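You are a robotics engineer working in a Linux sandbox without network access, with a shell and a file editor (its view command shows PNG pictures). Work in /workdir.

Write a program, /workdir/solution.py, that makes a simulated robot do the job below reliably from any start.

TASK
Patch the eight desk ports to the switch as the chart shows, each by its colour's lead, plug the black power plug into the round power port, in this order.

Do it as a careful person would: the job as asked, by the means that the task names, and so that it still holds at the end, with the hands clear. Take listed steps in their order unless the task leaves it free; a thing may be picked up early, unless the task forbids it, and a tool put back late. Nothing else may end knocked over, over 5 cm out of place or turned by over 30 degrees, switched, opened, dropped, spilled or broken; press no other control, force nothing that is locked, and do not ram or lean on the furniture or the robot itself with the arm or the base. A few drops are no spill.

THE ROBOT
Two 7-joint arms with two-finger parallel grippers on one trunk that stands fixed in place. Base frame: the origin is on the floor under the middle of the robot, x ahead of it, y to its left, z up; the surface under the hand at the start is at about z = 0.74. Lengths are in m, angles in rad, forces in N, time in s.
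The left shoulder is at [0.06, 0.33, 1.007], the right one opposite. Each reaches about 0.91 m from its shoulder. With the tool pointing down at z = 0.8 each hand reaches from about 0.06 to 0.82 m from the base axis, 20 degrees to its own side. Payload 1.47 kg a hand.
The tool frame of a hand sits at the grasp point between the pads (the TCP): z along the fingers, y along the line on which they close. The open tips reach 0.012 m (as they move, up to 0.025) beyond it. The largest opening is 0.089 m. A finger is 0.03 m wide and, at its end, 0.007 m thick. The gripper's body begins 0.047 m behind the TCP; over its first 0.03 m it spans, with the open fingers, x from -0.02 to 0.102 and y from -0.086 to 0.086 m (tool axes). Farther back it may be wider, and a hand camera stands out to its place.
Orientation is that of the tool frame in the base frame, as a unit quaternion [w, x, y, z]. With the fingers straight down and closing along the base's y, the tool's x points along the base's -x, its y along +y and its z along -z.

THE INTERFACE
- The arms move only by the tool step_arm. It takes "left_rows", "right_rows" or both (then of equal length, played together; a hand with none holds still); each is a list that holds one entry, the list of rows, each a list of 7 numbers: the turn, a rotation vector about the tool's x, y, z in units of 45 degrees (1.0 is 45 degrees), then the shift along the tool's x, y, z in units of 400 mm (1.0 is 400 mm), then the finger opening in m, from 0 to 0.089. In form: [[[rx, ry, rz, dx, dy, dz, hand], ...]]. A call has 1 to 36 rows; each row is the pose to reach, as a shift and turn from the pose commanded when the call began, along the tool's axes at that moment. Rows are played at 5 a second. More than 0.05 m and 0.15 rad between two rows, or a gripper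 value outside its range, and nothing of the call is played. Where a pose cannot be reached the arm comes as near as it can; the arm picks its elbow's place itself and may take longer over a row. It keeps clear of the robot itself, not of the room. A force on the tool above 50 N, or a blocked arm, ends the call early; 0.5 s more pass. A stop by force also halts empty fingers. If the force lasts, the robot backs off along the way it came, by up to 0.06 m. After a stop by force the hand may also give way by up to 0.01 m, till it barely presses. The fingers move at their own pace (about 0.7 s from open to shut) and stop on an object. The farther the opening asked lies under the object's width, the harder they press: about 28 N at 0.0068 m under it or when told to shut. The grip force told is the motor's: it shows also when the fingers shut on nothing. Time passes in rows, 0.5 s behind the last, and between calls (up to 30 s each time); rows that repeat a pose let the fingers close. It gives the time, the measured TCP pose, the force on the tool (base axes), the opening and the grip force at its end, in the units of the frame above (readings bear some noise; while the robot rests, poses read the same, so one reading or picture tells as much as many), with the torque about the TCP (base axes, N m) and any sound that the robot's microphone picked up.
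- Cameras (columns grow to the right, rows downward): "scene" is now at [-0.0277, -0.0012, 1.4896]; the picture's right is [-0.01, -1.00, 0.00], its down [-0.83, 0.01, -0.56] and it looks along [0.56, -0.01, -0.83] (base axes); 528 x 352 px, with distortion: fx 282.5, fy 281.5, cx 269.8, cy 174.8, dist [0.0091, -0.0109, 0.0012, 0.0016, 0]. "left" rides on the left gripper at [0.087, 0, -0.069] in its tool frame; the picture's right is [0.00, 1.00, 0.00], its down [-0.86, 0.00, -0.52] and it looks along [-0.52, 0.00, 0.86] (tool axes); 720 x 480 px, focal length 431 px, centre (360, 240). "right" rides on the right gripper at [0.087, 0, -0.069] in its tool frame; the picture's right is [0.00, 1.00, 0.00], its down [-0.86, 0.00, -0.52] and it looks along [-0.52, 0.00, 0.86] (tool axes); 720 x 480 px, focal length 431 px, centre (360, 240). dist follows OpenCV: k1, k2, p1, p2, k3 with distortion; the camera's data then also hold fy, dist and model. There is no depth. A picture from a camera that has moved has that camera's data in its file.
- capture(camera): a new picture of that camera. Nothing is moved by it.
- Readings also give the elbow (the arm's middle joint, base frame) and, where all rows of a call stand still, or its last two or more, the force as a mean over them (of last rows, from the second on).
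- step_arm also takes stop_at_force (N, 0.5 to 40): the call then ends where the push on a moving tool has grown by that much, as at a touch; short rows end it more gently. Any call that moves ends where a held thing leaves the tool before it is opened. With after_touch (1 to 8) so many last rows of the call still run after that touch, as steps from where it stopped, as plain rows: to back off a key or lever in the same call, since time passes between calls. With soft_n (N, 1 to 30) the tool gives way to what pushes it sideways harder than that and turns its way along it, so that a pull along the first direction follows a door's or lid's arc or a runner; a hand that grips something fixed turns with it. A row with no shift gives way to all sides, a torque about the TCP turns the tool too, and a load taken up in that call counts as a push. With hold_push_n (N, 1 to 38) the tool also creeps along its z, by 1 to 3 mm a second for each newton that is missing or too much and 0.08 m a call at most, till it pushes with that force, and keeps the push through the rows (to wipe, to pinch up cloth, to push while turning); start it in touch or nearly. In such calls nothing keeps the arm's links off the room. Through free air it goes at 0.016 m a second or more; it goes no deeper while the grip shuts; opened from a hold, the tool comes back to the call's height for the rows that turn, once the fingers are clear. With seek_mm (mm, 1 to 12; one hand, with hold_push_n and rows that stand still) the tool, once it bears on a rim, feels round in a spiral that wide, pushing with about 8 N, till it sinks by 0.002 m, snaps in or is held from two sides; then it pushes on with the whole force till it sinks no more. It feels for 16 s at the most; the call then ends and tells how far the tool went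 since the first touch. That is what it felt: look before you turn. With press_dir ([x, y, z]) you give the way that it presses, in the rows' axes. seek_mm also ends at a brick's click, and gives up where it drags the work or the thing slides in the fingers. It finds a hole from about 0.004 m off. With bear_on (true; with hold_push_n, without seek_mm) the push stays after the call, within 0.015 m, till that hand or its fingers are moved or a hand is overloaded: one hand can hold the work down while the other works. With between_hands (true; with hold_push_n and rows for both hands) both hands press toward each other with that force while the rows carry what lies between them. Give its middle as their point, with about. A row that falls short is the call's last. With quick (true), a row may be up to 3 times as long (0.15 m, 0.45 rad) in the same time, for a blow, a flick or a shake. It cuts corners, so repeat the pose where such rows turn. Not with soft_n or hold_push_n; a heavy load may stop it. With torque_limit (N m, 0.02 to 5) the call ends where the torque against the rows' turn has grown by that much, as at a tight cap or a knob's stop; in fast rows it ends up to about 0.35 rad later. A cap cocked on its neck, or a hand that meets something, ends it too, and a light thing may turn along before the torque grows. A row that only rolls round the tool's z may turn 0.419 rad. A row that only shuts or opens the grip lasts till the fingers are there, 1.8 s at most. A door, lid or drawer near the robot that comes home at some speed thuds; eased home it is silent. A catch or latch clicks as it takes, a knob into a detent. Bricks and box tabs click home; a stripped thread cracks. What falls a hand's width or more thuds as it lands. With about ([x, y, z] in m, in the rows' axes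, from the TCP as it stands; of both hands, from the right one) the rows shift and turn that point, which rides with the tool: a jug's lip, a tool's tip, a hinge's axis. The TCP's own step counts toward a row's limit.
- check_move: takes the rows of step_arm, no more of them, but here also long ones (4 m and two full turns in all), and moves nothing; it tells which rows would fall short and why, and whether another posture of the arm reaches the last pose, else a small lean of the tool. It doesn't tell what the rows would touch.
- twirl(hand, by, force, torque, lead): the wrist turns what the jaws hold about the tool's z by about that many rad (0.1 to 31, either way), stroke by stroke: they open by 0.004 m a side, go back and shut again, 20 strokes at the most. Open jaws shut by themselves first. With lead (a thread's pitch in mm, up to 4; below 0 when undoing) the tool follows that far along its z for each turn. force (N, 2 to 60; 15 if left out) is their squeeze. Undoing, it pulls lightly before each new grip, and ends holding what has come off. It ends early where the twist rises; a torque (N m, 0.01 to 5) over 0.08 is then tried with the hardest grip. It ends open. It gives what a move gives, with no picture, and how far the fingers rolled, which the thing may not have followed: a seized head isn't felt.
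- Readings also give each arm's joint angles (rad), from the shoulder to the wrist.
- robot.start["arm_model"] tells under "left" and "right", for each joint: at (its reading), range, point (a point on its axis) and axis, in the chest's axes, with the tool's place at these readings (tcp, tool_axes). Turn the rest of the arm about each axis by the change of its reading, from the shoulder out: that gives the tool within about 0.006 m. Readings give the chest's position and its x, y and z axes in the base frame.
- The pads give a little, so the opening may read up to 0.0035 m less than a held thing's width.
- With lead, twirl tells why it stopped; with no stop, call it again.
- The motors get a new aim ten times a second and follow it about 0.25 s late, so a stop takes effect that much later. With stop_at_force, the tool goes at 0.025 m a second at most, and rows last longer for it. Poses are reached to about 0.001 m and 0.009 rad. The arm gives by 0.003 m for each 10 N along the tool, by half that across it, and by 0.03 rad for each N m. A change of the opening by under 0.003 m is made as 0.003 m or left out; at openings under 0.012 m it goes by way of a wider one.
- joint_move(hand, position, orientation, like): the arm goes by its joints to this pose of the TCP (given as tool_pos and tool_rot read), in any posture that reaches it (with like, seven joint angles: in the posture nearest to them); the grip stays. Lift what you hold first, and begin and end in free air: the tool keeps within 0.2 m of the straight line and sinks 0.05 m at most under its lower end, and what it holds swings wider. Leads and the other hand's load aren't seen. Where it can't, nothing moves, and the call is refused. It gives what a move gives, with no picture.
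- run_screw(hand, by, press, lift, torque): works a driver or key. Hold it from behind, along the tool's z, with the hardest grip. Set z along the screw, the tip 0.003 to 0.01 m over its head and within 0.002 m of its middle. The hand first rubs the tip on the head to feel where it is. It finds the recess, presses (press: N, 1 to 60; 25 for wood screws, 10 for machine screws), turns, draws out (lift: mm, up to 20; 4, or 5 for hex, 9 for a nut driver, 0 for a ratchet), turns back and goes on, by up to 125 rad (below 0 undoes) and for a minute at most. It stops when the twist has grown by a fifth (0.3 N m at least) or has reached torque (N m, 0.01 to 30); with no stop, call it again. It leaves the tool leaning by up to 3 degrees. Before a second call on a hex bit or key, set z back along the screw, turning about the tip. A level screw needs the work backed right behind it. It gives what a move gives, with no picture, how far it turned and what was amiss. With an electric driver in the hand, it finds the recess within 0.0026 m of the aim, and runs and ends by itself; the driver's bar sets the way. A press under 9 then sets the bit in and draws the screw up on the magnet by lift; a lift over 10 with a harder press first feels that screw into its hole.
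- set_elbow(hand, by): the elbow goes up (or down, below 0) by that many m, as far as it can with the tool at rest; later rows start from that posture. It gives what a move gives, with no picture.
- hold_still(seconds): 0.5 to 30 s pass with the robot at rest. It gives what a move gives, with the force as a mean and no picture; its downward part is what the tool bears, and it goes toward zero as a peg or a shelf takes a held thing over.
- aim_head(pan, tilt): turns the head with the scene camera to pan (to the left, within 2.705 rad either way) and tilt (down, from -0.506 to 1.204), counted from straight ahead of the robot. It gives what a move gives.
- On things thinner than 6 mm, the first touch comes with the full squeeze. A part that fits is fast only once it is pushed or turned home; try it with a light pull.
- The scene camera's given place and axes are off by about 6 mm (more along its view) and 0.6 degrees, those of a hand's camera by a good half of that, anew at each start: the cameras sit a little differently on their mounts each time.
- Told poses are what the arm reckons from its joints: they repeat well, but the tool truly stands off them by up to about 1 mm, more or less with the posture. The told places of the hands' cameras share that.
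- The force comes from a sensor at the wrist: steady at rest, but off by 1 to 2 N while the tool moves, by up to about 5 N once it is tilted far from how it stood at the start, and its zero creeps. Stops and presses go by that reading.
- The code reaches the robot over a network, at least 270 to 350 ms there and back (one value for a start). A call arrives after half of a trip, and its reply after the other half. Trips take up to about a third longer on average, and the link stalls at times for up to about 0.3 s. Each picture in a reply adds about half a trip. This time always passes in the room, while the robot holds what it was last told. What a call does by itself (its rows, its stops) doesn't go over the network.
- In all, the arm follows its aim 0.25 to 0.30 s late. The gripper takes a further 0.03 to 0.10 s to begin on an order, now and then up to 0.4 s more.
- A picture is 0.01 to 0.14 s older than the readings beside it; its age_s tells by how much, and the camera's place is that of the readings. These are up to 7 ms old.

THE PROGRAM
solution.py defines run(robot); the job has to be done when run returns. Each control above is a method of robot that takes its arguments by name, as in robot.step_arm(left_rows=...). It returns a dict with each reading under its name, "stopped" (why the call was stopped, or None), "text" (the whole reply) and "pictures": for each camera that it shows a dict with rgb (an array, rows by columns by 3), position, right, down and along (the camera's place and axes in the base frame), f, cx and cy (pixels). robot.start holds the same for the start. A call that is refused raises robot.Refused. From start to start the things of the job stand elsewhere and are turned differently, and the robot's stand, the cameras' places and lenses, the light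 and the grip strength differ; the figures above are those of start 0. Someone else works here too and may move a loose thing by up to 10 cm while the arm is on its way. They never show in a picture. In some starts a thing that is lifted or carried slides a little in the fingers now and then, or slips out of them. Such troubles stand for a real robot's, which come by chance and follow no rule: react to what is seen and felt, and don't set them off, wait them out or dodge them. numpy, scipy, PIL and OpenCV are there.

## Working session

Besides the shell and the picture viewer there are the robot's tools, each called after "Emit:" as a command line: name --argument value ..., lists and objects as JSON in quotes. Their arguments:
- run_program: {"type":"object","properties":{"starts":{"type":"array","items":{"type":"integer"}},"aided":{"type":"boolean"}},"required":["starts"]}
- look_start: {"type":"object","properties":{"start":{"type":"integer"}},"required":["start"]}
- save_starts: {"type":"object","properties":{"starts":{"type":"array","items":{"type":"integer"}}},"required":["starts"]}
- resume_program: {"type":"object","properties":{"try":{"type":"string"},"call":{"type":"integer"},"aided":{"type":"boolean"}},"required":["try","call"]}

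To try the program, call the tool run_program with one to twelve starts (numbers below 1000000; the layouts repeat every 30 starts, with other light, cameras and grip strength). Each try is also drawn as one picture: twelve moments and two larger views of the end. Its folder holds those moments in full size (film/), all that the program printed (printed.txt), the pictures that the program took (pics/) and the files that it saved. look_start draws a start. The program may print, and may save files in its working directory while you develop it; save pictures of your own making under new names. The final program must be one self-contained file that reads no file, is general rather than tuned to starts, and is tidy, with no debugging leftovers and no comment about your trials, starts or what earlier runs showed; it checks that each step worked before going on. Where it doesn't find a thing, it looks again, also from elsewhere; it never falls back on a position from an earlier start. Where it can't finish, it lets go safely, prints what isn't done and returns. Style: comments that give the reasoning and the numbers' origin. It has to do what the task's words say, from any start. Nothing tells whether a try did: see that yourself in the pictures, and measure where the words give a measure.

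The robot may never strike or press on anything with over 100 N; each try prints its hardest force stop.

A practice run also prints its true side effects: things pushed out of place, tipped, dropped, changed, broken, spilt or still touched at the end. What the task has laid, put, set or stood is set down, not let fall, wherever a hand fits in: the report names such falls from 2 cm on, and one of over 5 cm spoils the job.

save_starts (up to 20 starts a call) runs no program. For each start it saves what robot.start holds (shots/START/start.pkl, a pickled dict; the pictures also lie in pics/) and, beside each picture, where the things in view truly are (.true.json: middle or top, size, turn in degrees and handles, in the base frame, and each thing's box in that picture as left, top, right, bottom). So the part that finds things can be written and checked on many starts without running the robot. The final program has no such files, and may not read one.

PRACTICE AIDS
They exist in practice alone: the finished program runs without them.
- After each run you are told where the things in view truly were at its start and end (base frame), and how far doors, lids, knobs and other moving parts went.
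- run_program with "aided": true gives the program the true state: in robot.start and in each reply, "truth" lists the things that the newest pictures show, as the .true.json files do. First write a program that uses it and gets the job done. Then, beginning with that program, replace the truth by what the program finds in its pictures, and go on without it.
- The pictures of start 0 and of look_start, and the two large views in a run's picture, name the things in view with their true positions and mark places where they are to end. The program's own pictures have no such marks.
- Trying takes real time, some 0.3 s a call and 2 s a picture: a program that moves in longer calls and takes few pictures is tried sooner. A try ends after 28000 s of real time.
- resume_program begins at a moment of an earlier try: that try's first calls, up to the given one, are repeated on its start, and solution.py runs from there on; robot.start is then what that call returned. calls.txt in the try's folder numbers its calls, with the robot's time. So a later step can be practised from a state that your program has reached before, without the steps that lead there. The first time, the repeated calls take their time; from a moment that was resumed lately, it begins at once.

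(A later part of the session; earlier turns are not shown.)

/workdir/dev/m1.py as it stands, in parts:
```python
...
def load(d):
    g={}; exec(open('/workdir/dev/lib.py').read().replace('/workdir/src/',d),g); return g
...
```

```bash
cd /workdir; cat src/a_head.py src/b_view.py src/c_rack.py src/d_calib.py src/e_colour.py
```

```text
import collections
import contextlib
import functools
import itertools
from dataclasses import dataclass, replace

import cv2
import numpy as np
from scipy import ndimage
from scipy.optimize import least_squares, linear_sum_assignment
from scipy.spatial.transform import Rotation

TABLE = 0.74
UP = np.array([0.0, 0.0, 1.0])

PITCH = 0.030
PORT_Y = (3.5 - np.arange(8)) * PITCH
SWITCH_Z, PANEL_X, PANEL_Z, POWER_Y = 0.032, 0.105, 0.085, -0.145
RACK_LEFT, RACK_RIGHT = 0.140, -0.170
SWITCH_TOP, PANEL_TOP, PANEL_DEPTH = 0.055, 0.120, 0.045


def rot(axis, angle):
    return Rotation.from_euler(axis, angle).as_matrix()


def unit(angle):
    return np.stack([np.cos(angle), np.sin(angle), np.zeros_like(angle)], -1)


def wrap(angle):
    return (angle + np.pi) % (2 * np.pi) - np.pi


def grid(xs, ys, zs):
    return np.array(list(itertools.product(np.atleast_1d(xs), np.atleast_1d(ys), np.atleast_1d(zs))))


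class Frame:
    def __init__(self, origin, axes):
        self.origin, self.axes = np.array(origin, float), np.array(axes, float)

    @classmethod
    def level(cls, x, y, z, yaw):
        return cls([x, y, z], rot("z", yaw))

    @property
    def yaw(self):
        return np.arctan2(self.axes[1, 0], self.axes[0, 0])

    def out(self, points):
        return np.asarray(points) @ self.axes.T + self.origin

    def into(self, points):
        return (np.asarray(points) - self.origin) @ self.axes

    def __mul__(self, other):
        return Frame(self.out(other.origin), self.axes @ other.axes)

    def inverse(self):
        return Frame(-self.origin @ self.axes, self.axes.T)


def nudge(six):
    return Frame(six[:3], Rotation.from_rotvec(six[3:]).as_matrix())


class View:
    def __init__(self, picture, error=np.zeros(6), opening=None):
        self.rgb = picture["rgb"].astype(np.float32)
        axes = np.array([picture["right"], picture["down"], picture["along"]]).T
        self.told = Frame(picture["position"], Rotation.from_matrix(axes).as_matrix())
        self.pose = self.told * nudge(error)
        self.focal = np.array([picture["f"], picture.get("fy", picture["f"])])
        self.centre = np.array([picture["cx"], picture["cy"]]) - 0.5
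        self.dist = picture.get("dist")
        self.log = np.log(self.rgb.mean(axis=2) + 8)
        self.free = np.ones(self.log.shape, np.float32)
        if opening is not None:
            self.mask_fingers(opening)

    def mask_fingers(self, opening):
        for side in (-1, 1):
            inner = opening / 2 - 0.003
            corners = grid([-0.018, 0.018], side * np.array([inner, inner + 0.013]), [-0.04, tip_reach(opening) + 0.003])
            knuckle = grid([-0.018, 0.018], side * (inner + 0.035), -0.035)
            points = MOUNT.into(np.vstack([corners, knuckle]))
            hull = cv2.convexHull((points[:, :2] / points[:, 2:] * self.focal + self.centre).astype(np.int32))
            cv2.fillConvexPoly(self.free, hull, 0)
        self.free = cv2.erode(self.free, np.ones((15, 15), np.uint8))

    def project(self, points, pose=None):
        p = (pose or self.pose).into(points)
        xy = p[..., :2] / np.maximum(p[..., 2:], 1e-3)
        if self.dist is not None:
            r2 = np.minimum((xy ** 2).sum(-1, keepdims=True), 2.0)
            xy = xy * (1 + self.dist[0] * r2 + self.dist[1] * r2 ** 2)
        return xy * self.focal + self.centre

    def on_level(self, pixels, z):
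        xy = (np.asarray(pixels, float) - self.centre) / self.focal
        rays = np.concatenate([xy, np.ones_like(xy[..., :1])], -1) @ self.pose.axes.T
        return self.pose.origin + rays * ((z - self.pose.origin[2]) / rays[..., 2:])


def sample(image, pixels):
    flat = np.clip(pixels.reshape(-1, 2), -10, 1e4).astype(np.float32)
    count = len(flat)
    flat = np.vstack([flat, np.zeros((-count % 1024, 2), np.float32)]).reshape(-1, 1024, 2)
    values = cv2.remap(image, flat, None, cv2.INTER_LINEAR, borderMode=cv2.BORDER_CONSTANT)
    return values.reshape(-1, *image.shape[2:])[:count].reshape(*pixels.shape[:-1], *image.shape[2:])


def tip_reach(opening):
    return 0.025 - 0.013 * (opening / 0.089) ** 2


MOUNT = Frame([0.0866, 0.0, -0.0686], np.array([[0, 1, 0], [-0.85592, 0, -0.51711], [-0.51711, 0, 0.85592]]).T)


def match_model(view, points, light, shifts, yaws, blur):
    image = cv2.GaussianBlur(view.log, (0, 0), blur)
    best = (-1.0, None)
    for yaw in yaws:
        pixels = view.project(shifts[:, None] + points @ rot("z", yaw).T)
        seen, value = sample(view.free, pixels) > 0.99, sample(image, pixels)
        count = np.maximum(seen.sum(1, keepdims=True), 1)
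        a = (value - (value * seen).sum(1, keepdims=True) / count) * seen
        b = (light - (light * seen).sum(1, keepdims=True) / count) * seen
        score = (a * b).sum(1) / np.sqrt(((a * a).sum(1) + 0.01 * count[:, 0]) * (b * b).sum(1) + 1e-9)
        score *= np.minimum(1, seen.mean(1) / 0.8)
        k = score.argmax()
        if score[k] > best[0]:
            best = (score[k], Frame.level(*shifts[k], yaw))
    return best


def rough_rack(view):
    ys = np.linspace(RACK_RIGHT + 0.012, RACK_LEFT - 0.012, 12)
    dark = np.vstack([grid([0.012, 0.05, 0.088], ys, SWITCH_TOP), grid(0, ys, 0.012)])
    ends = [RACK_RIGHT - 0.03, RACK_LEFT + 0.03]
    light = np.vstack([grid([-0.015, -0.035], ys, 0), grid(PANEL_X + 0.015, ys, PANEL_TOP), grid(PANEL_X, ys, 0.066),
                       grid(np.linspace(0.0, 0.1, 5), ends, SWITCH_TOP)])
    level = np.r_[np.zeros(len(dark)), np.ones(len(light))]
    shifts = grid(np.arange(0.35, 0.80, 0.008), np.arange(-0.45, 0.45, 0.008), TABLE)
    return match_model(view, np.vstack([dark, light]), level, shifts, np.arange(-0.3, 0.31, 0.06), 1.2)


def fine_rack(view, near):
    dark, light = [], []
    for y in PORT_Y:
        dark += [grid(0, y + np.array([-0.003, 0.003]), SWITCH_Z), grid(0, y + np.array([-0.015, 0.015]), SWITCH_Z),
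                 grid(0, y, SWITCH_Z - 0.014), grid(PANEL_X, y + np.array([-0.003, 0.003]), PANEL_Z)]
        light += [grid(0, y + np.array([-0.009, 0.009]), SWITCH_Z), grid(0, y, SWITCH_Z + np.array([-0.007, 0.007])),
                  grid(PANEL_X, y, PANEL_Z - 0.02)]
    dark.append(grid(0, np.r_[PORT_Y[0] + np.array([0.021, 0.03, 0.039]), PORT_Y[7] - np.array([0.021, 0.03, 0.05])], SWITCH_Z))
    dark, light = np.vstack(dark), np.vstack(light)
    level = np.r_[np.zeros(len(dark)), np.ones(len(light))]
    for span, rise, step, turn in ((0.036, 0.012, 0.003, 0.025), (0.004, 0.004, 0.001, 0.006)):
        around = np.arange(-span, span + 1e-6, step)
        shifts = near.origin + grid(around, around, np.arange(-rise, rise + 1e-6, step))
        score, near = match_model(view, np.vstack([dark, light]), level, shifts, near.yaw + turn * np.arange(-3, 4), 1.2)
    return score, near


def on_chart(ys, zs):
    points = grid(0.0, ys, zs)
    points[:, 0] = (points[:, 2] - 0.094) * 0.58
    return points


CHART_PITCH = 0.0424
CHART_Y = (3.5 - np.arange(8)) * CHART_PITCH - 0.02
CHART_SQUARES = on_chart(CHART_Y, 0.153)


def find_chart(view, rack):
    gaps = np.r_[CHART_Y[0] + np.array([0.06, 0.04]), CHART_Y[0] + (0.5 - np.arange(9)) * CHART_PITCH]
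    dark = on_chart(gaps, [0.112, 0.147, 0.160])
    light = np.vstack([on_chart(gaps, [0.099, 0.177]), on_chart([-0.207, 0.205], [0.12, 0.14, 0.16]), CHART_SQUARES])
    level = np.r_[np.zeros(len(dark)), np.ones(len(light) - 8), np.full(8, 0.6)]
    near = rack * Frame.level(0.24, 0.23, 0, 0)
    for span, step, turn in ((0.12, 0.004, 0.02), (0.006, 0.001, 0.005)):
        around = np.arange(-span, span + 1e-6, step)
        score, near = match_model(view, np.vstack([dark, light]), level, near.origin + grid(around, around, 0),
                                  near.yaw + turn * np.arange(-3, 4), 1.0)
    return score, near


SWITCH_PORTS, PANEL_PORTS = grid(0, PORT_Y, SWITCH_Z), grid(PANEL_X, PORT_Y, PANEL_Z)
POWER_PORT = np.array([0.0, POWER_Y, SWITCH_Z])
HOLE = np.array([0.0065, 0.0045])
MOUNT_PLAY = np.array([0.003, 0.003, 0.006, 0.007, 0.007, 0.007])


def sight_port(view, rack, port, search):
    step = 0.00025
    ray = rack.into(view.pose.origin) - port
    if -ray[0] < 0.3 * np.linalg.norm(ray):
        return None
    margin = round(search / step)
    ys, zs = (np.arange(-n, n + 1) * step for n in np.round((HOLE + 0.002) / step) + margin)
    pixels = view.project(rack.out(port + np.stack(np.broadcast_arrays(0, ys, zs[:, None]), -1)))
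    model = (np.abs(ys[margin:-margin]) > HOLE[0]) | (np.abs(zs[margin:-margin, None]) > HOLE[1])
    model = cv2.GaussianBlur(model.astype(np.float32), (0, 0), 1.5)
    score = cv2.matchTemplate(sample(np.sqrt(view.rgb.max(2)), pixels), model, cv2.TM_CCOEFF_NORMED)
    row, col = np.unravel_index(score.argmax(), score.shape)
    if score[row, col] < 0.8 or not (0 < row < 2 * margin and 0 < col < 2 * margin):
        return None
    if sample(view.free, pixels[row:row + model.shape[0], col:col + model.shape[1]]).min() < 0.99:
        return None
    peak = [(a - c) / (a - 2 * b + c) / 2 for a, b, c in (score[row, col - 1:col + 2], score[row - 1:row + 2, col])]
    return port + np.array([0, col - margin + peak[0], row - margin + peak[1]]) * step


def calibrate(views, rack):
    error = np.zeros(6)
    for count, search in [(k + 1, 0.012) for k in range(len(views))] + [(len(views), 0.003)]:
        sightings = []
        for view in views[:count]:
            view.pose = view.told * nudge(error)
            seen = [(port, sight_port(view, rack, port, search)) for port in np.vstack([SWITCH_PORTS, PANEL_PORTS])]
            seen = np.array([pair for pair in seen if pair[1] is not None])
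            if len(seen) < 2:
                return None
            sightings.append((view, seen[:, 0], view.project(rack.out(seen[:, 1]))))

        def misses(x):
            place, mount, offsets = Frame.level(*x[:4]), nudge(x[4:10]), x[10:].reshape(-1, 3)
            pixels = [view.project(place.out(ports) + offset, view.told * mount) - found for (view, ports, found), offset in zip(sightings, offsets)]
            return np.r_[np.vstack(pixels).ravel() / 0.3, (x[2] - TABLE) / 0.0005, x[4:10] / MOUNT_PLAY, x[10:] / 0.0005]

        fit = least_squares(misses, np.r_[rack.origin, rack.yaw, error, np.zeros(3 * count)], loss="soft_l1", f_scale=2, x_scale=0.001)
        rack, error = Frame.level(*fit.x[:4]), fit.x[4:10]
    for view in views:
        view.pose = view.told * nudge(error)
    score, again = fine_rack(views[0], rack)
    return (rack, error) if score > 0.7 and np.linalg.norm(again.origin - rack.origin) < 0.01 else None


TINTS = {"red": (2, 0.73), "orange": (25, 0.81), "yellow": (46, 0.82), "green": (131, 0.60),
         "blue": (224, 0.71), "purple": (275, 0.51), "pink": (330, 0.42)}
COLOURS = [*TINTS, "white"]
LABEL = {name: k + 1 for k, name in enumerate([*COLOURS, "black"])}


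def tint_labels(balanced):
    hue, saturation, value = cv2.split(cv2.cvtColor(balanced.astype(np.float32), cv2.COLOR_RGB2HSV))
    hues, full = np.array(list(TINTS.values())).T
    apart = np.abs((np.arange(361)[:, None] - hues + 180) % 360 - 180)
    nearest = apart.argmin(1)[hue.astype(int)]
    tinted = (saturation > 0.55 * full[nearest]) & (saturation * value > 0.2) & (apart.min(1)[hue.astype(int)] < 22)
    return np.where(tinted, nearest + 1, 0).astype(np.uint8)


def name_swatches(colours, grey):
    hue, saturation, _ = cv2.cvtColor((colours / grey).astype(np.float32)[None], cv2.COLOR_RGB2HSV)[0].T
    seen = saturation * np.exp(1j * np.radians(hue))
    known = np.array([s * np.exp(1j * np.radians(h)) for h, s in TINTS.values()] + [0])
    cost = np.abs(seen[:, None] - known)
    rows, cols = linear_sum_assignment(cost)
    return [COLOURS[k] for k in cols], cost[rows, cols].max()


def read_swatches(sights, centres, spread):
    colours = []
    for centre in centres:
        found = []
        for view, frame in sights:
            pixels = view.project(frame.out(centre + spread))
            found += list(sample(view.rgb, pixels)[sample(view.free, pixels) > 0.99] / np.median(view.rgb, axis=(0, 1)))
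        if not found:
            return None, 1.0
        colours.append(np.median(found, axis=0))
    return name_swatches(np.array(colours), 1.0)
```

```bash
cd /workdir; cat src/f_plan.py; cat dev/dbg.py
```

```text
FRONT_EDGE, LEFT_EDGE = -0.20, 0.455
TRAIL_STEP = 0.004
HANDICAP = 0.15
GRIP_REAR, GRIP_FRONT = -0.011, 0.007
PINCHES = [(0.026, 0.0, 0.003), (0.016, 0.0, 0.003), (0.012, 0.002, 0.001), (0.012, -0.002, 0.001)]
SOLIDS = np.array([[[0.0, RACK_RIGHT, 0], [PANEL_X, RACK_LEFT, SWITCH_TOP]],
                   [[PANEL_X, RACK_RIGHT, 0], [PANEL_X + PANEL_DEPTH, RACK_LEFT, PANEL_TOP]],
                   [[PANEL_X + PANEL_DEPTH, -0.04, 0], [0.45, 0.015, 0.04]],
                   [[0.30, -0.41, 0], [0.45, -0.31, 0.04]]])
CHART_STEPS = np.array([[[max(0.0, on_chart(0, z)[0, 0]) - 0.005, -0.215, 0], [0.2, 0.215, z + 0.09]] for z in (0.02, 0.11, 0.19, 0.27)])


def rack_distance(point):
    return np.linalg.norm((point - np.clip(point, SOLIDS[0, 0], SOLIDS[1, 1]))[:2])


@dataclass(frozen=True)
class Shape:
    width: float
    height: float
    nose_width: float
    rear: float = -0.013
    front: float = 0.010
    tip: float = 0.023
    boot: float = -0.023

    def fits(self, width):
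        widest = self.width if self.width > self.height else np.hypot(self.width, self.height)
        return self.width - 0.00075 < width < widest + 0.0008


PATCH_PLUG = Shape(0.014, 0.012, 0.012)
POWER_PLUG = Shape(0.012, 0.012, 0.0055, tip=0.0195, boot=-0.021)


def shape_of(colour):
    return POWER_PLUG if colour == "black" else PATCH_PLUG


PIVOT = np.array([-0.0045, 0, 0.001])
EDGES_FROM_BEHIND = np.array([[-0.0125, 0, -0.0055], [0.0095, 0, 0.0055], [0.023, 0, 0.004]])
EDGES_FROM_AHEAD = np.array([[-0.0125, 0, 0.0055], [0.0105, 0, 0.004], [0.0235, 0, 0.0035], [0.0235, 0, -0.004]])


def slip_in_hand(view, plug, colour):
    slips = grid(np.arange(-0.012, 0.0081, 0.00025), np.arange(-0.003, 0.0031, 0.001), np.arange(-0.7, 0.71, 0.025))
    turns = Rotation.from_euler("y", -slips[:, 2:]).as_matrix()
    origins = PIVOT - turns @ PIVOT + np.insert(slips[:, :2], 1, 0, axis=1)
    edges = EDGES_FROM_AHEAD if plug.into(view.pose.origin)[0] > 0 else EDGES_FROM_BEHIND
    rows = view.project(plug.out(edges @ turns.transpose(0, 2, 1) + origins[:, None]))[..., 1]
    columns = view.project(plug.out(grid(0, np.linspace(-0.0055, 0.0055, 23), 0)))[:, 0]
    strip = cv2.GaussianBlur(view.rgb, (0, 0), 0.9)[:, np.round(columns).astype(int)]
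    step = np.percentile(np.linalg.norm(np.gradient(np.log(strip + 8), axis=0), axis=2), 40, axis=1)
    score = np.interp(rows, np.arange(len(strip)), step / (step + 0.03)).mean(1) - np.abs(slips) @ [15, 25, 0.1]
    if colour in TINTS:
        hue, saturation, _ = cv2.split(cv2.cvtColor(strip, cv2.COLOR_RGB2HSV))
        own = (np.abs((hue - TINTS[colour][0] + 180) % 360 - 180) < 25) & (saturation > 0.4 * TINTS[colour][1])
        total = np.cumsum(np.clip((own.mean(1) - 0.7) / 0.2, 0, 1))
        body = np.sort(rows[:, :2])
        inside, around = (np.ptp(np.interp(body + [-margin, margin], np.arange(len(strip)) + 0.5, total), axis=1) for margin in (0, 25))
        score += inside / (around + np.ptp(body, axis=1) - inside) - 1
    best, square = score.argmax(), (np.abs(slips) < [0.0031, 0.0011, 0.11]).all(1)
    note("   slip", (slips[best] * [1000, 1000, 1]).round(2), "%.2f %.2f" % (score[best], score[best] - score[square].max()))  # DEBUG
    return Frame(origins[best], turns[best]) if score[best] > 0.45 else None, score[best] - score[square].max()


@dataclass
class Sighting:
    place: Frame
    score: float


class Plan:
    CELL = 0.001
    CORNER = np.array([-0.24, -0.66])
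    SIZE = (540, 1280)

    def __init__(self, view, rack, solids, floor=0.0):
        self.floor, self.level = floor, floor + 0.006
        self.eye = rack.into(view.pose.origin)
        cells = np.array([[0, 0], [0, 100], [100, 0], [100, 100]], float)
        rays = view.pose.into(rack.out(self.points(cells, self.level)))
        lens = np.array([[view.focal[0], 0, view.centre[0]], [0, view.focal[1], view.centre[1]], [0, 0, 1]])
        homography = lens @ np.array([(rays[2] - rays[0]) / 100, (rays[1] - rays[0]) / 100, rays[0]]).T

        def flatten(image):
            return cv2.warpPerspective(image, homography, self.SIZE[::-1], flags=cv2.INTER_LINEAR | cv2.WARP_INVERSE_MAP)

        rows, cols = np.indices(self.SIZE)
        depth = homography[2, 0] * cols + homography[2, 1] * rows + homography[2, 2]
        seen = ((flatten(view.free) > 0.99) & (depth > 0) & (depth < 0.55)).astype(np.uint8)
        seen[:round((FRONT_EDGE - self.CORNER[0]) / self.CELL)] = 0
        self.table = seen.copy()
        if floor:
            top = np.zeros_like(seen)
            self.fill(top, self.outline(SOLIDS[0, 0] + floor * UP, SOLIDS[0, 1]), 1)
            seen &= top
        for low, high in solids:
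            for image in [self.table, seen] if high[2] > floor else [self.table]:
                self.fill(image, self.outline(low - 0.003, high + 0.003), 0)
        self.seen = seen > 0
        rgb = flatten(cv2.GaussianBlur(view.rgb, (0, 0), 0.7))
        plain = rgb[::4, ::4][self.table[::4, ::4] > 0] if self.table[::4, ::4].any() else view.rgb.reshape(-1, 3)
        self.grey = np.median(plain, axis=0)
        self.rgb = rgb / self.grey
        self.labels = tint_labels(self.rgb)
        value = self.rgb.mean(2)
        bare = (self.seen & (cv2.dilate(self.labels, np.ones((9, 9), np.uint8)) == 0)).astype(np.float32)
        ground = np.where(bare, value, cv2.blur(value * bare, (61, 61)) / np.maximum(cv2.blur(bare, (61, 61)), 1e-3))
        contrast = value / np.maximum(cv2.medianBlur(np.clip(ground * 100, 0, 255).astype(np.uint8), 51) / 100, 0.05)
        neutral = (self.labels == 0) & (np.ptp(self.rgb, axis=2) < 0.2)
        self.contrast = contrast  # DEBUG
        self.labels[neutral & (contrast > 1.27)] = LABEL["white"]
        self.labels[neutral & (contrast < 0.6) & (cols * self.CELL + self.CORNER[1] < LEFT_EDGE)] = LABEL["black"]
        self.labels[~self.seen] = 0
        self.sightings = {}

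    def points(self, cells, z):
        xy = np.asarray(cells)[..., ::-1] * self.CELL + self.CORNER
        return np.concatenate([xy, np.full_like(xy[..., :1], z)], -1)

    def cells(self, points):
        drop = np.maximum(self.eye[2] - points[..., 2:], 0.02)
        xy = self.eye[:2] + (points[..., :2] - self.eye[:2]) * (self.eye[2] - self.level) / drop
        return ((xy - self.CORNER) / self.CELL)[..., ::-1]

    def outline(self, low, high, place=None):
        corners = grid(*np.array([low, high]).T)
        return self.cells(corners if place is None else place.out(corners))

    @staticmethod
    def fill(image, cells, value):
        cv2.fillConvexPoly(image, cv2.convexHull(np.round(cells * 16).astype(np.int32)), value, shift=4)

    def templates(self, colour, place, corner, size):
        def draw(x0, x1, y0, y1, z0, z1):
            mask = np.zeros((size, size), np.uint8)
            thin = np.array([self.CELL, self.CELL, 0]) / 2
            self.fill(mask, self.outline([x0, y0, z0] + thin, [x1, y1, z1] - thin, place) - corner, 1)
            return mask

        def mean(mask):
            return mask / np.float32(max(mask.sum(), 1))

        shape, wide = shape_of(colour), np.ones((7, 7), np.uint8)
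        half, axis, nose_half = shape.width / 2, shape.height / 2, shape.nose_width / 2
        body = draw(shape.rear, shape.front, -half, half, 0, shape.height)
        boot = draw(shape.boot, shape.rear, -0.4 * half, 0.4 * half, axis - 0.001, axis + 0.001) & ~body
        cable = draw(shape.boot - 0.01, shape.boot, -0.2 * half, 0.2 * half, axis - 0.001, axis) & ~body
        nose = draw(shape.front, shape.tip, -nose_half, nose_half, axis - nose_half / 1.5, axis + nose_half / 1.5) & ~body
        beside = cv2.dilate(body | boot, wide) & ~(body | boot | nose | cv2.dilate(cable, wide))
        ahead = nose if colour in TINTS else cv2.dilate(nose, wide) & ~(nose | body | beside)
        left = draw(-0.04, 0.04, 0, 0.03, axis, axis)
        plug = 0.65 * mean(body) + 0.2 * mean(boot) + 0.15 * mean(cable) - 0.4 * mean(ahead)
        return plug, 0.7 * mean(beside & left), 0.7 * mean(beside & ~left)

    def things(self, colour):
        things = (self.labels > 0) & ((self.labels != LABEL["black"]) | (colour == "black"))
        return cv2.morphologyEx(things.astype(np.uint8), cv2.MORPH_OPEN, np.ones((2, 2), np.uint8))

    def share(self, image, place, xs, ys, z):
        points = grid(np.arange(*xs, self.CELL), np.arange(*ys, self.CELL), z)
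        return sample(np.asarray(image, np.float32), self.cells(place.out(points))).mean()

    def finger_room(self, colour, place):
        shape, things = shape_of(colour), self.things(colour)
        others = things & (self.labels != LABEL[colour]) & (self.labels != LABEL["white"] if colour == "black" else 1)
        if self.share(others, place, (shape.boot, shape.front - 0.002), (-0.003, 0.003), 0.009) > 0.06:
            return None
        itself = np.zeros(self.SIZE, np.uint8)
        self.fill(itself, self.outline([shape.rear - 0.002, -shape.width / 2 - 0.002, 0], [shape.tip, shape.width / 2 + 0.002, 0.013], place), 1)
        thick = cv2.morphologyEx(things, cv2.MORPH_OPEN, np.ones((9, 9), np.uint8)) & ~itself
        things &= ~itself
        for neighbour in [plug for name in LABEL for plug in self.plugs(name)]:
            if np.linalg.norm(neighbour.place.origin - place.origin) > 0.008:
                self.fill(thick, self.outline([shape.rear, -0.005, 0.006], [shape.tip, 0.005, 0.01], neighbour.place), 1)
        sides = np.array([(-0.022, -0.009), (0.009, 0.022)])
        for along in (GRIP_REAR, GRIP_FRONT):
            crowd, aside = min((max(self.share(thick, place, (along - 0.013, along + 0.014), ys + aside, 0.008) for ys in sides) + 8 * abs(aside), aside)
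                               for aside in (0.0, -0.0025, 0.0025))
            if crowd < 0.1:
                cable = max(self.share(things & ~thick, place, (along - 0.013, along + 0.021), ys + aside, 0.002) for ys in sides)
                return along, aside, 0.0052 if cable > 0.02 else 0.0025, 0.0
        for way in (-1, 1):
            if self.share(thick | ~self.seen, place, (shape.rear, shape.tip), np.sort([way * 0.01, way * 0.038]), 0.008) < 0.05:
                return -0.002, way * 0.002, shape.height + 0.003, way * 0.019
        return None

    def trail(self, colour, place):
        own = cv2.GaussianBlur((self.labels == LABEL[colour]).astype(np.float32), (0, 0), 1.0)
        point, heading, turns = place.origin * [1, 1, 0] + (self.floor + 0.002) * UP, place.yaw, np.linspace(-0.6, 0.6, 25)
        points, found = [], 0
        while len(points) < min(found + 8, 110):
            points.append(point)
            cover = sample(own, self.cells(point + unit(heading + turns)[:, None] * np.arange(0.002, 0.013, 0.002)[:, None])).mean(1)
            k = (cover - 0.25 * turns ** 2).argmax()
            if cover[k] > 0.25:
                heading, found = heading + turns[k], len(points)
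            point = point + TRAIL_STEP * unit(heading)
        return np.array(points[:found]).reshape(-1, 3)

    def trails(self, colour):
        own = cv2.blur((self.labels == LABEL[colour]).astype(np.float32), (3, 3))
        seeds, trails = self.points(np.argwhere(own > 0.7)[:, ::-1], self.floor), []
        for _ in range(12):
            if len(seeds):
                seed = seeds[len(seeds) // 2]
                place, _ = self.on_cable(colour, seed, np.arange(0, np.pi, 0.2), 0.008)
                ahead, behind = (self.trail(colour, place * Frame.level(0, 0, 0, turn)) for turn in (0, np.pi))
                trails.append(np.vstack([behind[:0:-1], ahead]))
                seeds = seeds[np.linalg.norm(seeds[:, None] - np.vstack([seed, trails[-1]]), axis=2).min(1) > 0.008]
        return [trail for trail in trails if len(trail) > 12]

    def lying_on(self, colour):
        trails = self.trails(colour)
        if not trails:
            return {}
        cells = self.cells(np.vstack([np.linspace(trail[:-1], trail[1:], 4, endpoint=False).reshape(-1, 3) for trail in trails]))
        masks = {name: cv2.morphologyEx((self.labels == LABEL[name]).astype(np.float32), cv2.MORPH_OPEN, np.ones((2, 2))) for name in COLOURS}
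        return {name: sample(mask, cells).sum() for name, mask in masks.items() if name != colour}

    def twin_side(self, colour, plug):
        twins = [other.place for other in self.plugs(colour) if other is not plug]
        if twins:
            ahead = plug.place.axes[:, 0] + twins[0].axes[:, 0]
            return np.sign(np.cross(ahead, twins[0].origin - plug.place.origin)[2])
        own = self.labels == LABEL[colour]
        left, right = (self.share(own, plug.place, (-0.08, 0.03), ys, 0.002) for ys in [(0.009, 0.06), (-0.06, -0.009)])
        return np.sign(left - right) if abs(left - right) > 0.01 else 0

    def shows(self, colour, place):
        shape = shape_of(colour)
        return self.share(self.seen, place, (shape.rear - 0.002, shape.front + 0.003), (-0.005, 0.005), 0.006) > 0.93

    def on_cable(self, colour, point, headings, span):
        own = cv2.GaussianBlur((self.labels == LABEL[colour]).astype(np.float32), (0, 0), 1.0)
        headings, asides, _ = grid(headings, np.arange(-span, span + 1e-6, 0.001), 0).T
        places = [Frame.level(*point[:2], self.floor, heading) * Frame.level(0, aside, 0, 0) for heading, aside in zip(headings, asides)]
        line = grid(np.arange(-0.012, 0.0121, 0.002), 0, 0.002)
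        cover = sample(own, self.cells(np.array([place.out(line) for place in places]))).mean(1)
        best = (cover - 15 * np.maximum(0, np.abs(asides) - 0.008)).argmax()
        return places[best], cover[best]

    def pinches(self, colour, trail):
        own = (self.labels == LABEL[colour]).astype(np.float32)
        blocked = (self.things(colour) | ~self.seen).astype(np.float32)
        ys = np.arange(-0.025, 0.0251, 0.001)
        patch = grid(np.arange(-0.016, 0.0161, 0.002), ys, 0.002).reshape(-1, len(ys), 3)
        for k in range(3, len(trail) - 3):
            place = Frame.level(*trail[k, :2], self.floor, np.arctan2(*(trail[k - 3] - trail[k + 3])[1::-1]))
            mine, busy = (sample(image, self.cells(place.out(patch))) for image in (own, blocked))
            fits = []
            for opening, aside, margin in PINCHES:
                beyond = np.abs(ys - aside) - opening / 2
                under = (beyond > -margin) & (beyond < 0.007 + margin)
                crowd = max(busy[:, under & (side * ys > 0)].mean() for side in (-1, 1))
                between = (beyond <= -margin) & (np.abs(ys) > 0.0045)
                second_strand = np.clip((mine[:, beyond < 0].mean(0).sum() - 5.5) / 2.5, 0, 1)
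                if crowd < 0.15 and (busy * (1 - mine))[:, between].mean(0).sum() < 1.2:
                    fits.append((15 * crowd + 2 * second_strand + 0.008 / opening + 0.0005 / margin - 0.5, opening, aside))
            if fits and mine[2:-2, np.abs(ys) < 0.0015].mean() > 0.6:
                cost, opening, aside = min(fits)
                yield cost + 8 * k * TRAIL_STEP, place, opening, aside

    def plugs(self, colour):
        if colour not in self.sightings:
            self.sightings[colour] = self.match_plugs(colour)
        return self.sightings[colour]

    def match_plugs(self, colour):
        own = self.labels == LABEL[colour]
        thick = cv2.morphologyEx(own.astype(np.uint8), cv2.MORPH_OPEN, cv2.getStructuringElement(cv2.MORPH_ELLIPSE, (8, 8)))
        half, play = 42, 14
        padded = cv2.GaussianBlur(np.pad(own.astype(np.float32), half + play), (0, 0), 0.7)
        found = []
        for _ in range(8):
            weight = cv2.blur(thick.astype(np.float32), (15, 15))
            row, col = np.unravel_index(weight.argmax(), weight.shape)
            if weight[row, col] < 0.25:
                break
            window = padded[row:row + 2 * (half + play) + 1, col:col + 2 * (half + play) + 1]
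            middle = self.points([col, row], self.floor)

            def best(headings):
                fits = []
                for heading in headings:
                    models = self.templates(colour, Frame.level(*middle, heading), [col - half, row - half], 2 * half + 1)
                    plug, left, right = (cv2.matchTemplate(window, model, cv2.TM_CCORR) for model in models)
                    _, score, _, at = cv2.minMaxLoc(plug - np.minimum((left + right) / 2, np.minimum(left, right) + HANDICAP))
                    fits.append((score, heading, np.array(at) - play))
                return max(fits, key=lambda fit: fit[0])

            score, heading, shift = best(best(np.arange(0, 2 * np.pi, 0.17))[1] + np.arange(-0.12, 0.13, 0.02))
            place = Frame.level(*self.points(np.array([col, row]) + shift, self.floor), heading)
            cv2.circle(thick, (int(col), int(row)), 7, 0, -1)
            if score > 0.66:
                self.fill(thick, self.outline([-0.02, -0.008, 0], [0.024, 0.008, 0.012], place), 0)
                found.append(Sighting(place, score))
        found.sort(key=lambda plug: -plug.score)
        return [plug for k, plug in enumerate(found)
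                if all(np.linalg.norm(plug.place.origin - other.place.origin) > 0.012 for other in found[:k])][:2]


import pickle
LOG = open("trace.txt", "w")
SHOTS = []
def note(*a):
    print(*a, file=LOG, flush=True)
def trace(arm):
    r = arm.reading
    miss = arm.pose - arm.aim
    p = arm.pose.copy()
    if arm.rack is not None: p[:3] = arm.rack.into(p[:3])
    note(f"    {arm.name[0]} t={r['clock']} p={p.round(4).tolist()} miss={np.linalg.norm(miss[:3]) * 1000:.1f}/{np.abs(miss[3:]).max():.3f} F={arm.force.tolist()} w={arm.width} q={np.round(r[arm.name + '_joint angles'], 2).tolist()} {r.get('heard', '')} {r['stopped'] or ''}")
def record(arm, reply, view):
    t = reply.get("truth")
    view.truth = t.get("things", t) if isinstance(t, dict) else t
    pic = dict(reply["pictures"][arm.name])
    pic["rgb"] = cv2.imencode(".png", pic["rgb"])[1]
    n = len(SHOTS); SHOTS.append(0)
    note(f"    shot {n}")
    pickle.dump(dict(pic=pic, hand=arm.name, opening=arm.width, error=arm.error, truth=view.truth, pose=arm.pose,
                     rack=None if arm.rack is None else np.r_[arm.rack.origin, arm.rack.yaw]), open(f"shot{n:03d}.pkl", "wb"))
_run = run
def run(robot):
    import traceback
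    try:
        _run(robot)
    except Exception:
        note("!crash", traceback.format_exc())
        print("CRASH", traceback.format_exc()[-300:])
```

View /workdir/runs/026_start145/film.png

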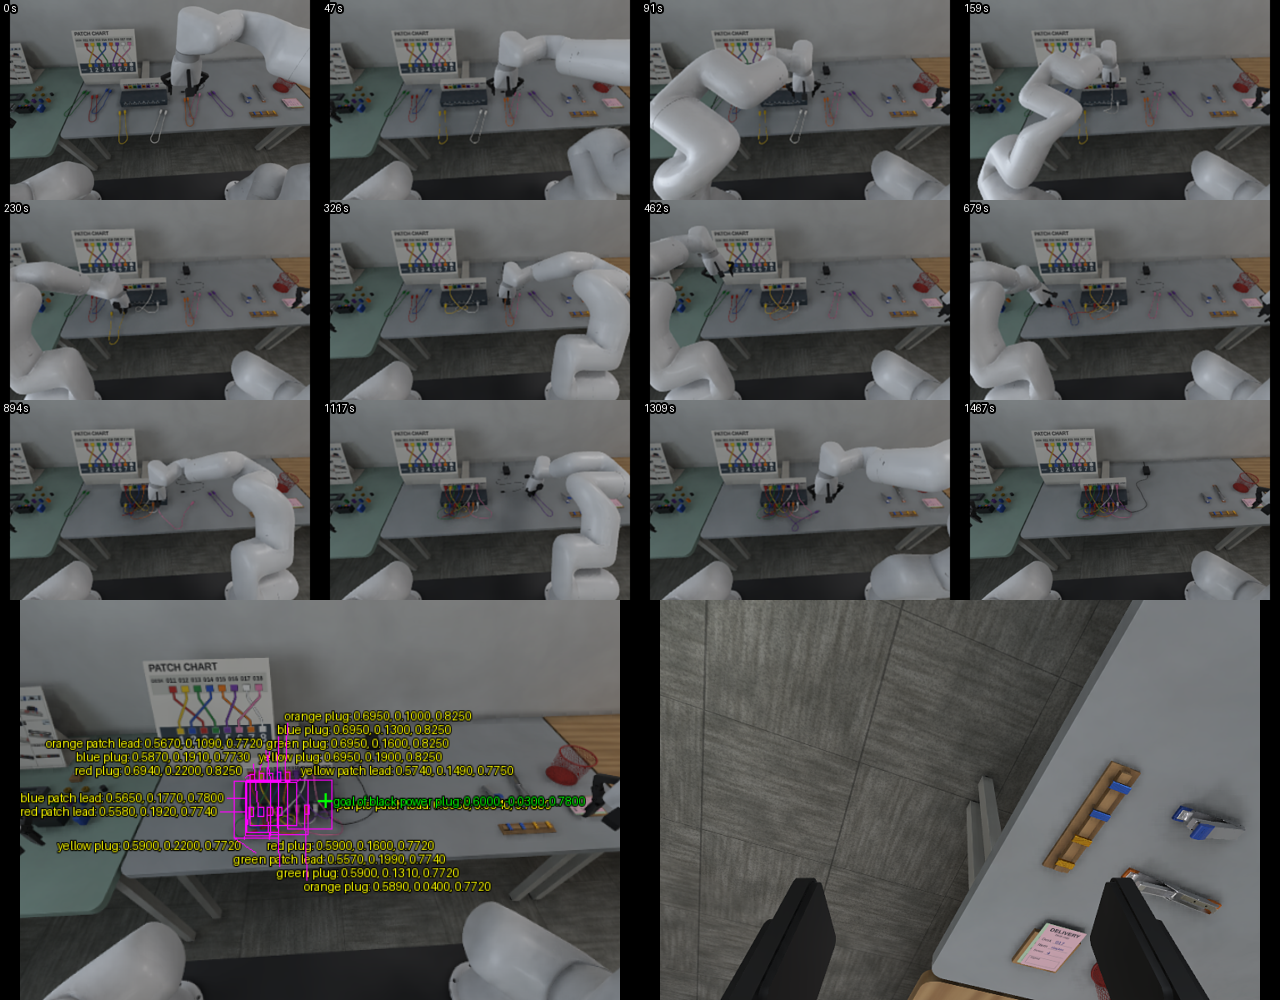

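```bash
cd /workdir; cat build.sh; cat dev/ed.py; cat sh2.py; cat runs/026_start145/printed.txt; ls runs/026_start145/film; tail -5 runs/026_start145/calls.txt | cut -c1-200; python3 -m pyflakes --version; python3 --version
```

```text
#!/bin/bash
cd /workdir && cat src/*.py dev/dbg.py "$@" > solution.py && python3 -c "import ast;ast.parse(open('solution.py').read())"
def sub(f,a,b,n=1):
    f='/workdir/src/'+f; s=open(f).read(); assert a in s,(f,a); open(f,'w').write(s.replace(a,b) if n==0 else s.replace(a,b,n))
def between(f,a,b,new):
    f='/workdir/src/'+f; s=open(f).read(); i=s.index(a); j=s.index(b,i+1) if b else len(s); open(f,'w').write(s[:i]+new+s[j:])
import sys
exec(open('/workdir/dev/lib.py').read())
cols=int(sys.argv[1]); scale=float(sys.argv[2]); ims=[]; run=None
for a in sys.argv[3:]:
    if ':' in a:
        run,a=a.split(':'); run=sorted(glob.glob(f'/workdir/runs/*_start{run}/shot020.pkl'))[-1].split('/')[-2] if '_' not in run else run
    crop=a.endswith('c'); n=int(a.rstrip('c'))
    im=shot(run,n)['bgr'][::-1,::-1].copy()
    im=np.clip(im*min(2.0,150/np.median(im)),0,255).astype(np.uint8)
    if crop: im=cv2.resize(im[100:340,180:540],None,fx=2,fy=2,interpolation=cv2.INTER_CUBIC)
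    cv2.putText(im,run.split('start')[1]+':'+str(n),(5,30),0,1,(0,255,255),2); ims.append(im)
mont(ims,cols,'/workdir/v/a.png',scale)
All eight leads and the power plug are in.
00_0s.png
01_47s.png
02_91s.png
03_159s.png
04_230s.png
05_326s.png
06_462s.png
07_679s.png
08_894s.png
09_1117s.png
10_1309s.png
11_1467s.png
589 1458.8 s joint_move
590 1462.8 s step_arm
591 1463.1 s capture
592 1464.7 s step_arm
593 1466.7 s joint_move
Python 3.13.15
python3.13: No module named pyflakes
```

```bash
cd /workdir; python3 sh2.py 2 1.0 145:118 119 0 1; ls start0/pics; python3 - <<'E'
import json,glob
f=sorted(glob.glob('/workdir/shots/*/pics/*scene*.true.json'))[:1]
print(f)
for t in (lambda d:d.get('things',d) if isinstance(d,dict) else d)(json.load(open(f[0]))):
    if 'plug' not in str(t.get('name')) and 'lead' not in str(t.get('name')): print(str(t)[:230])
E
```

```text
000_left.json
000_left.png
000_right.json
000_right.png
000_scene.json
000_scene.png
['/workdir/shots/0/pics/000_scene.true.json']
```

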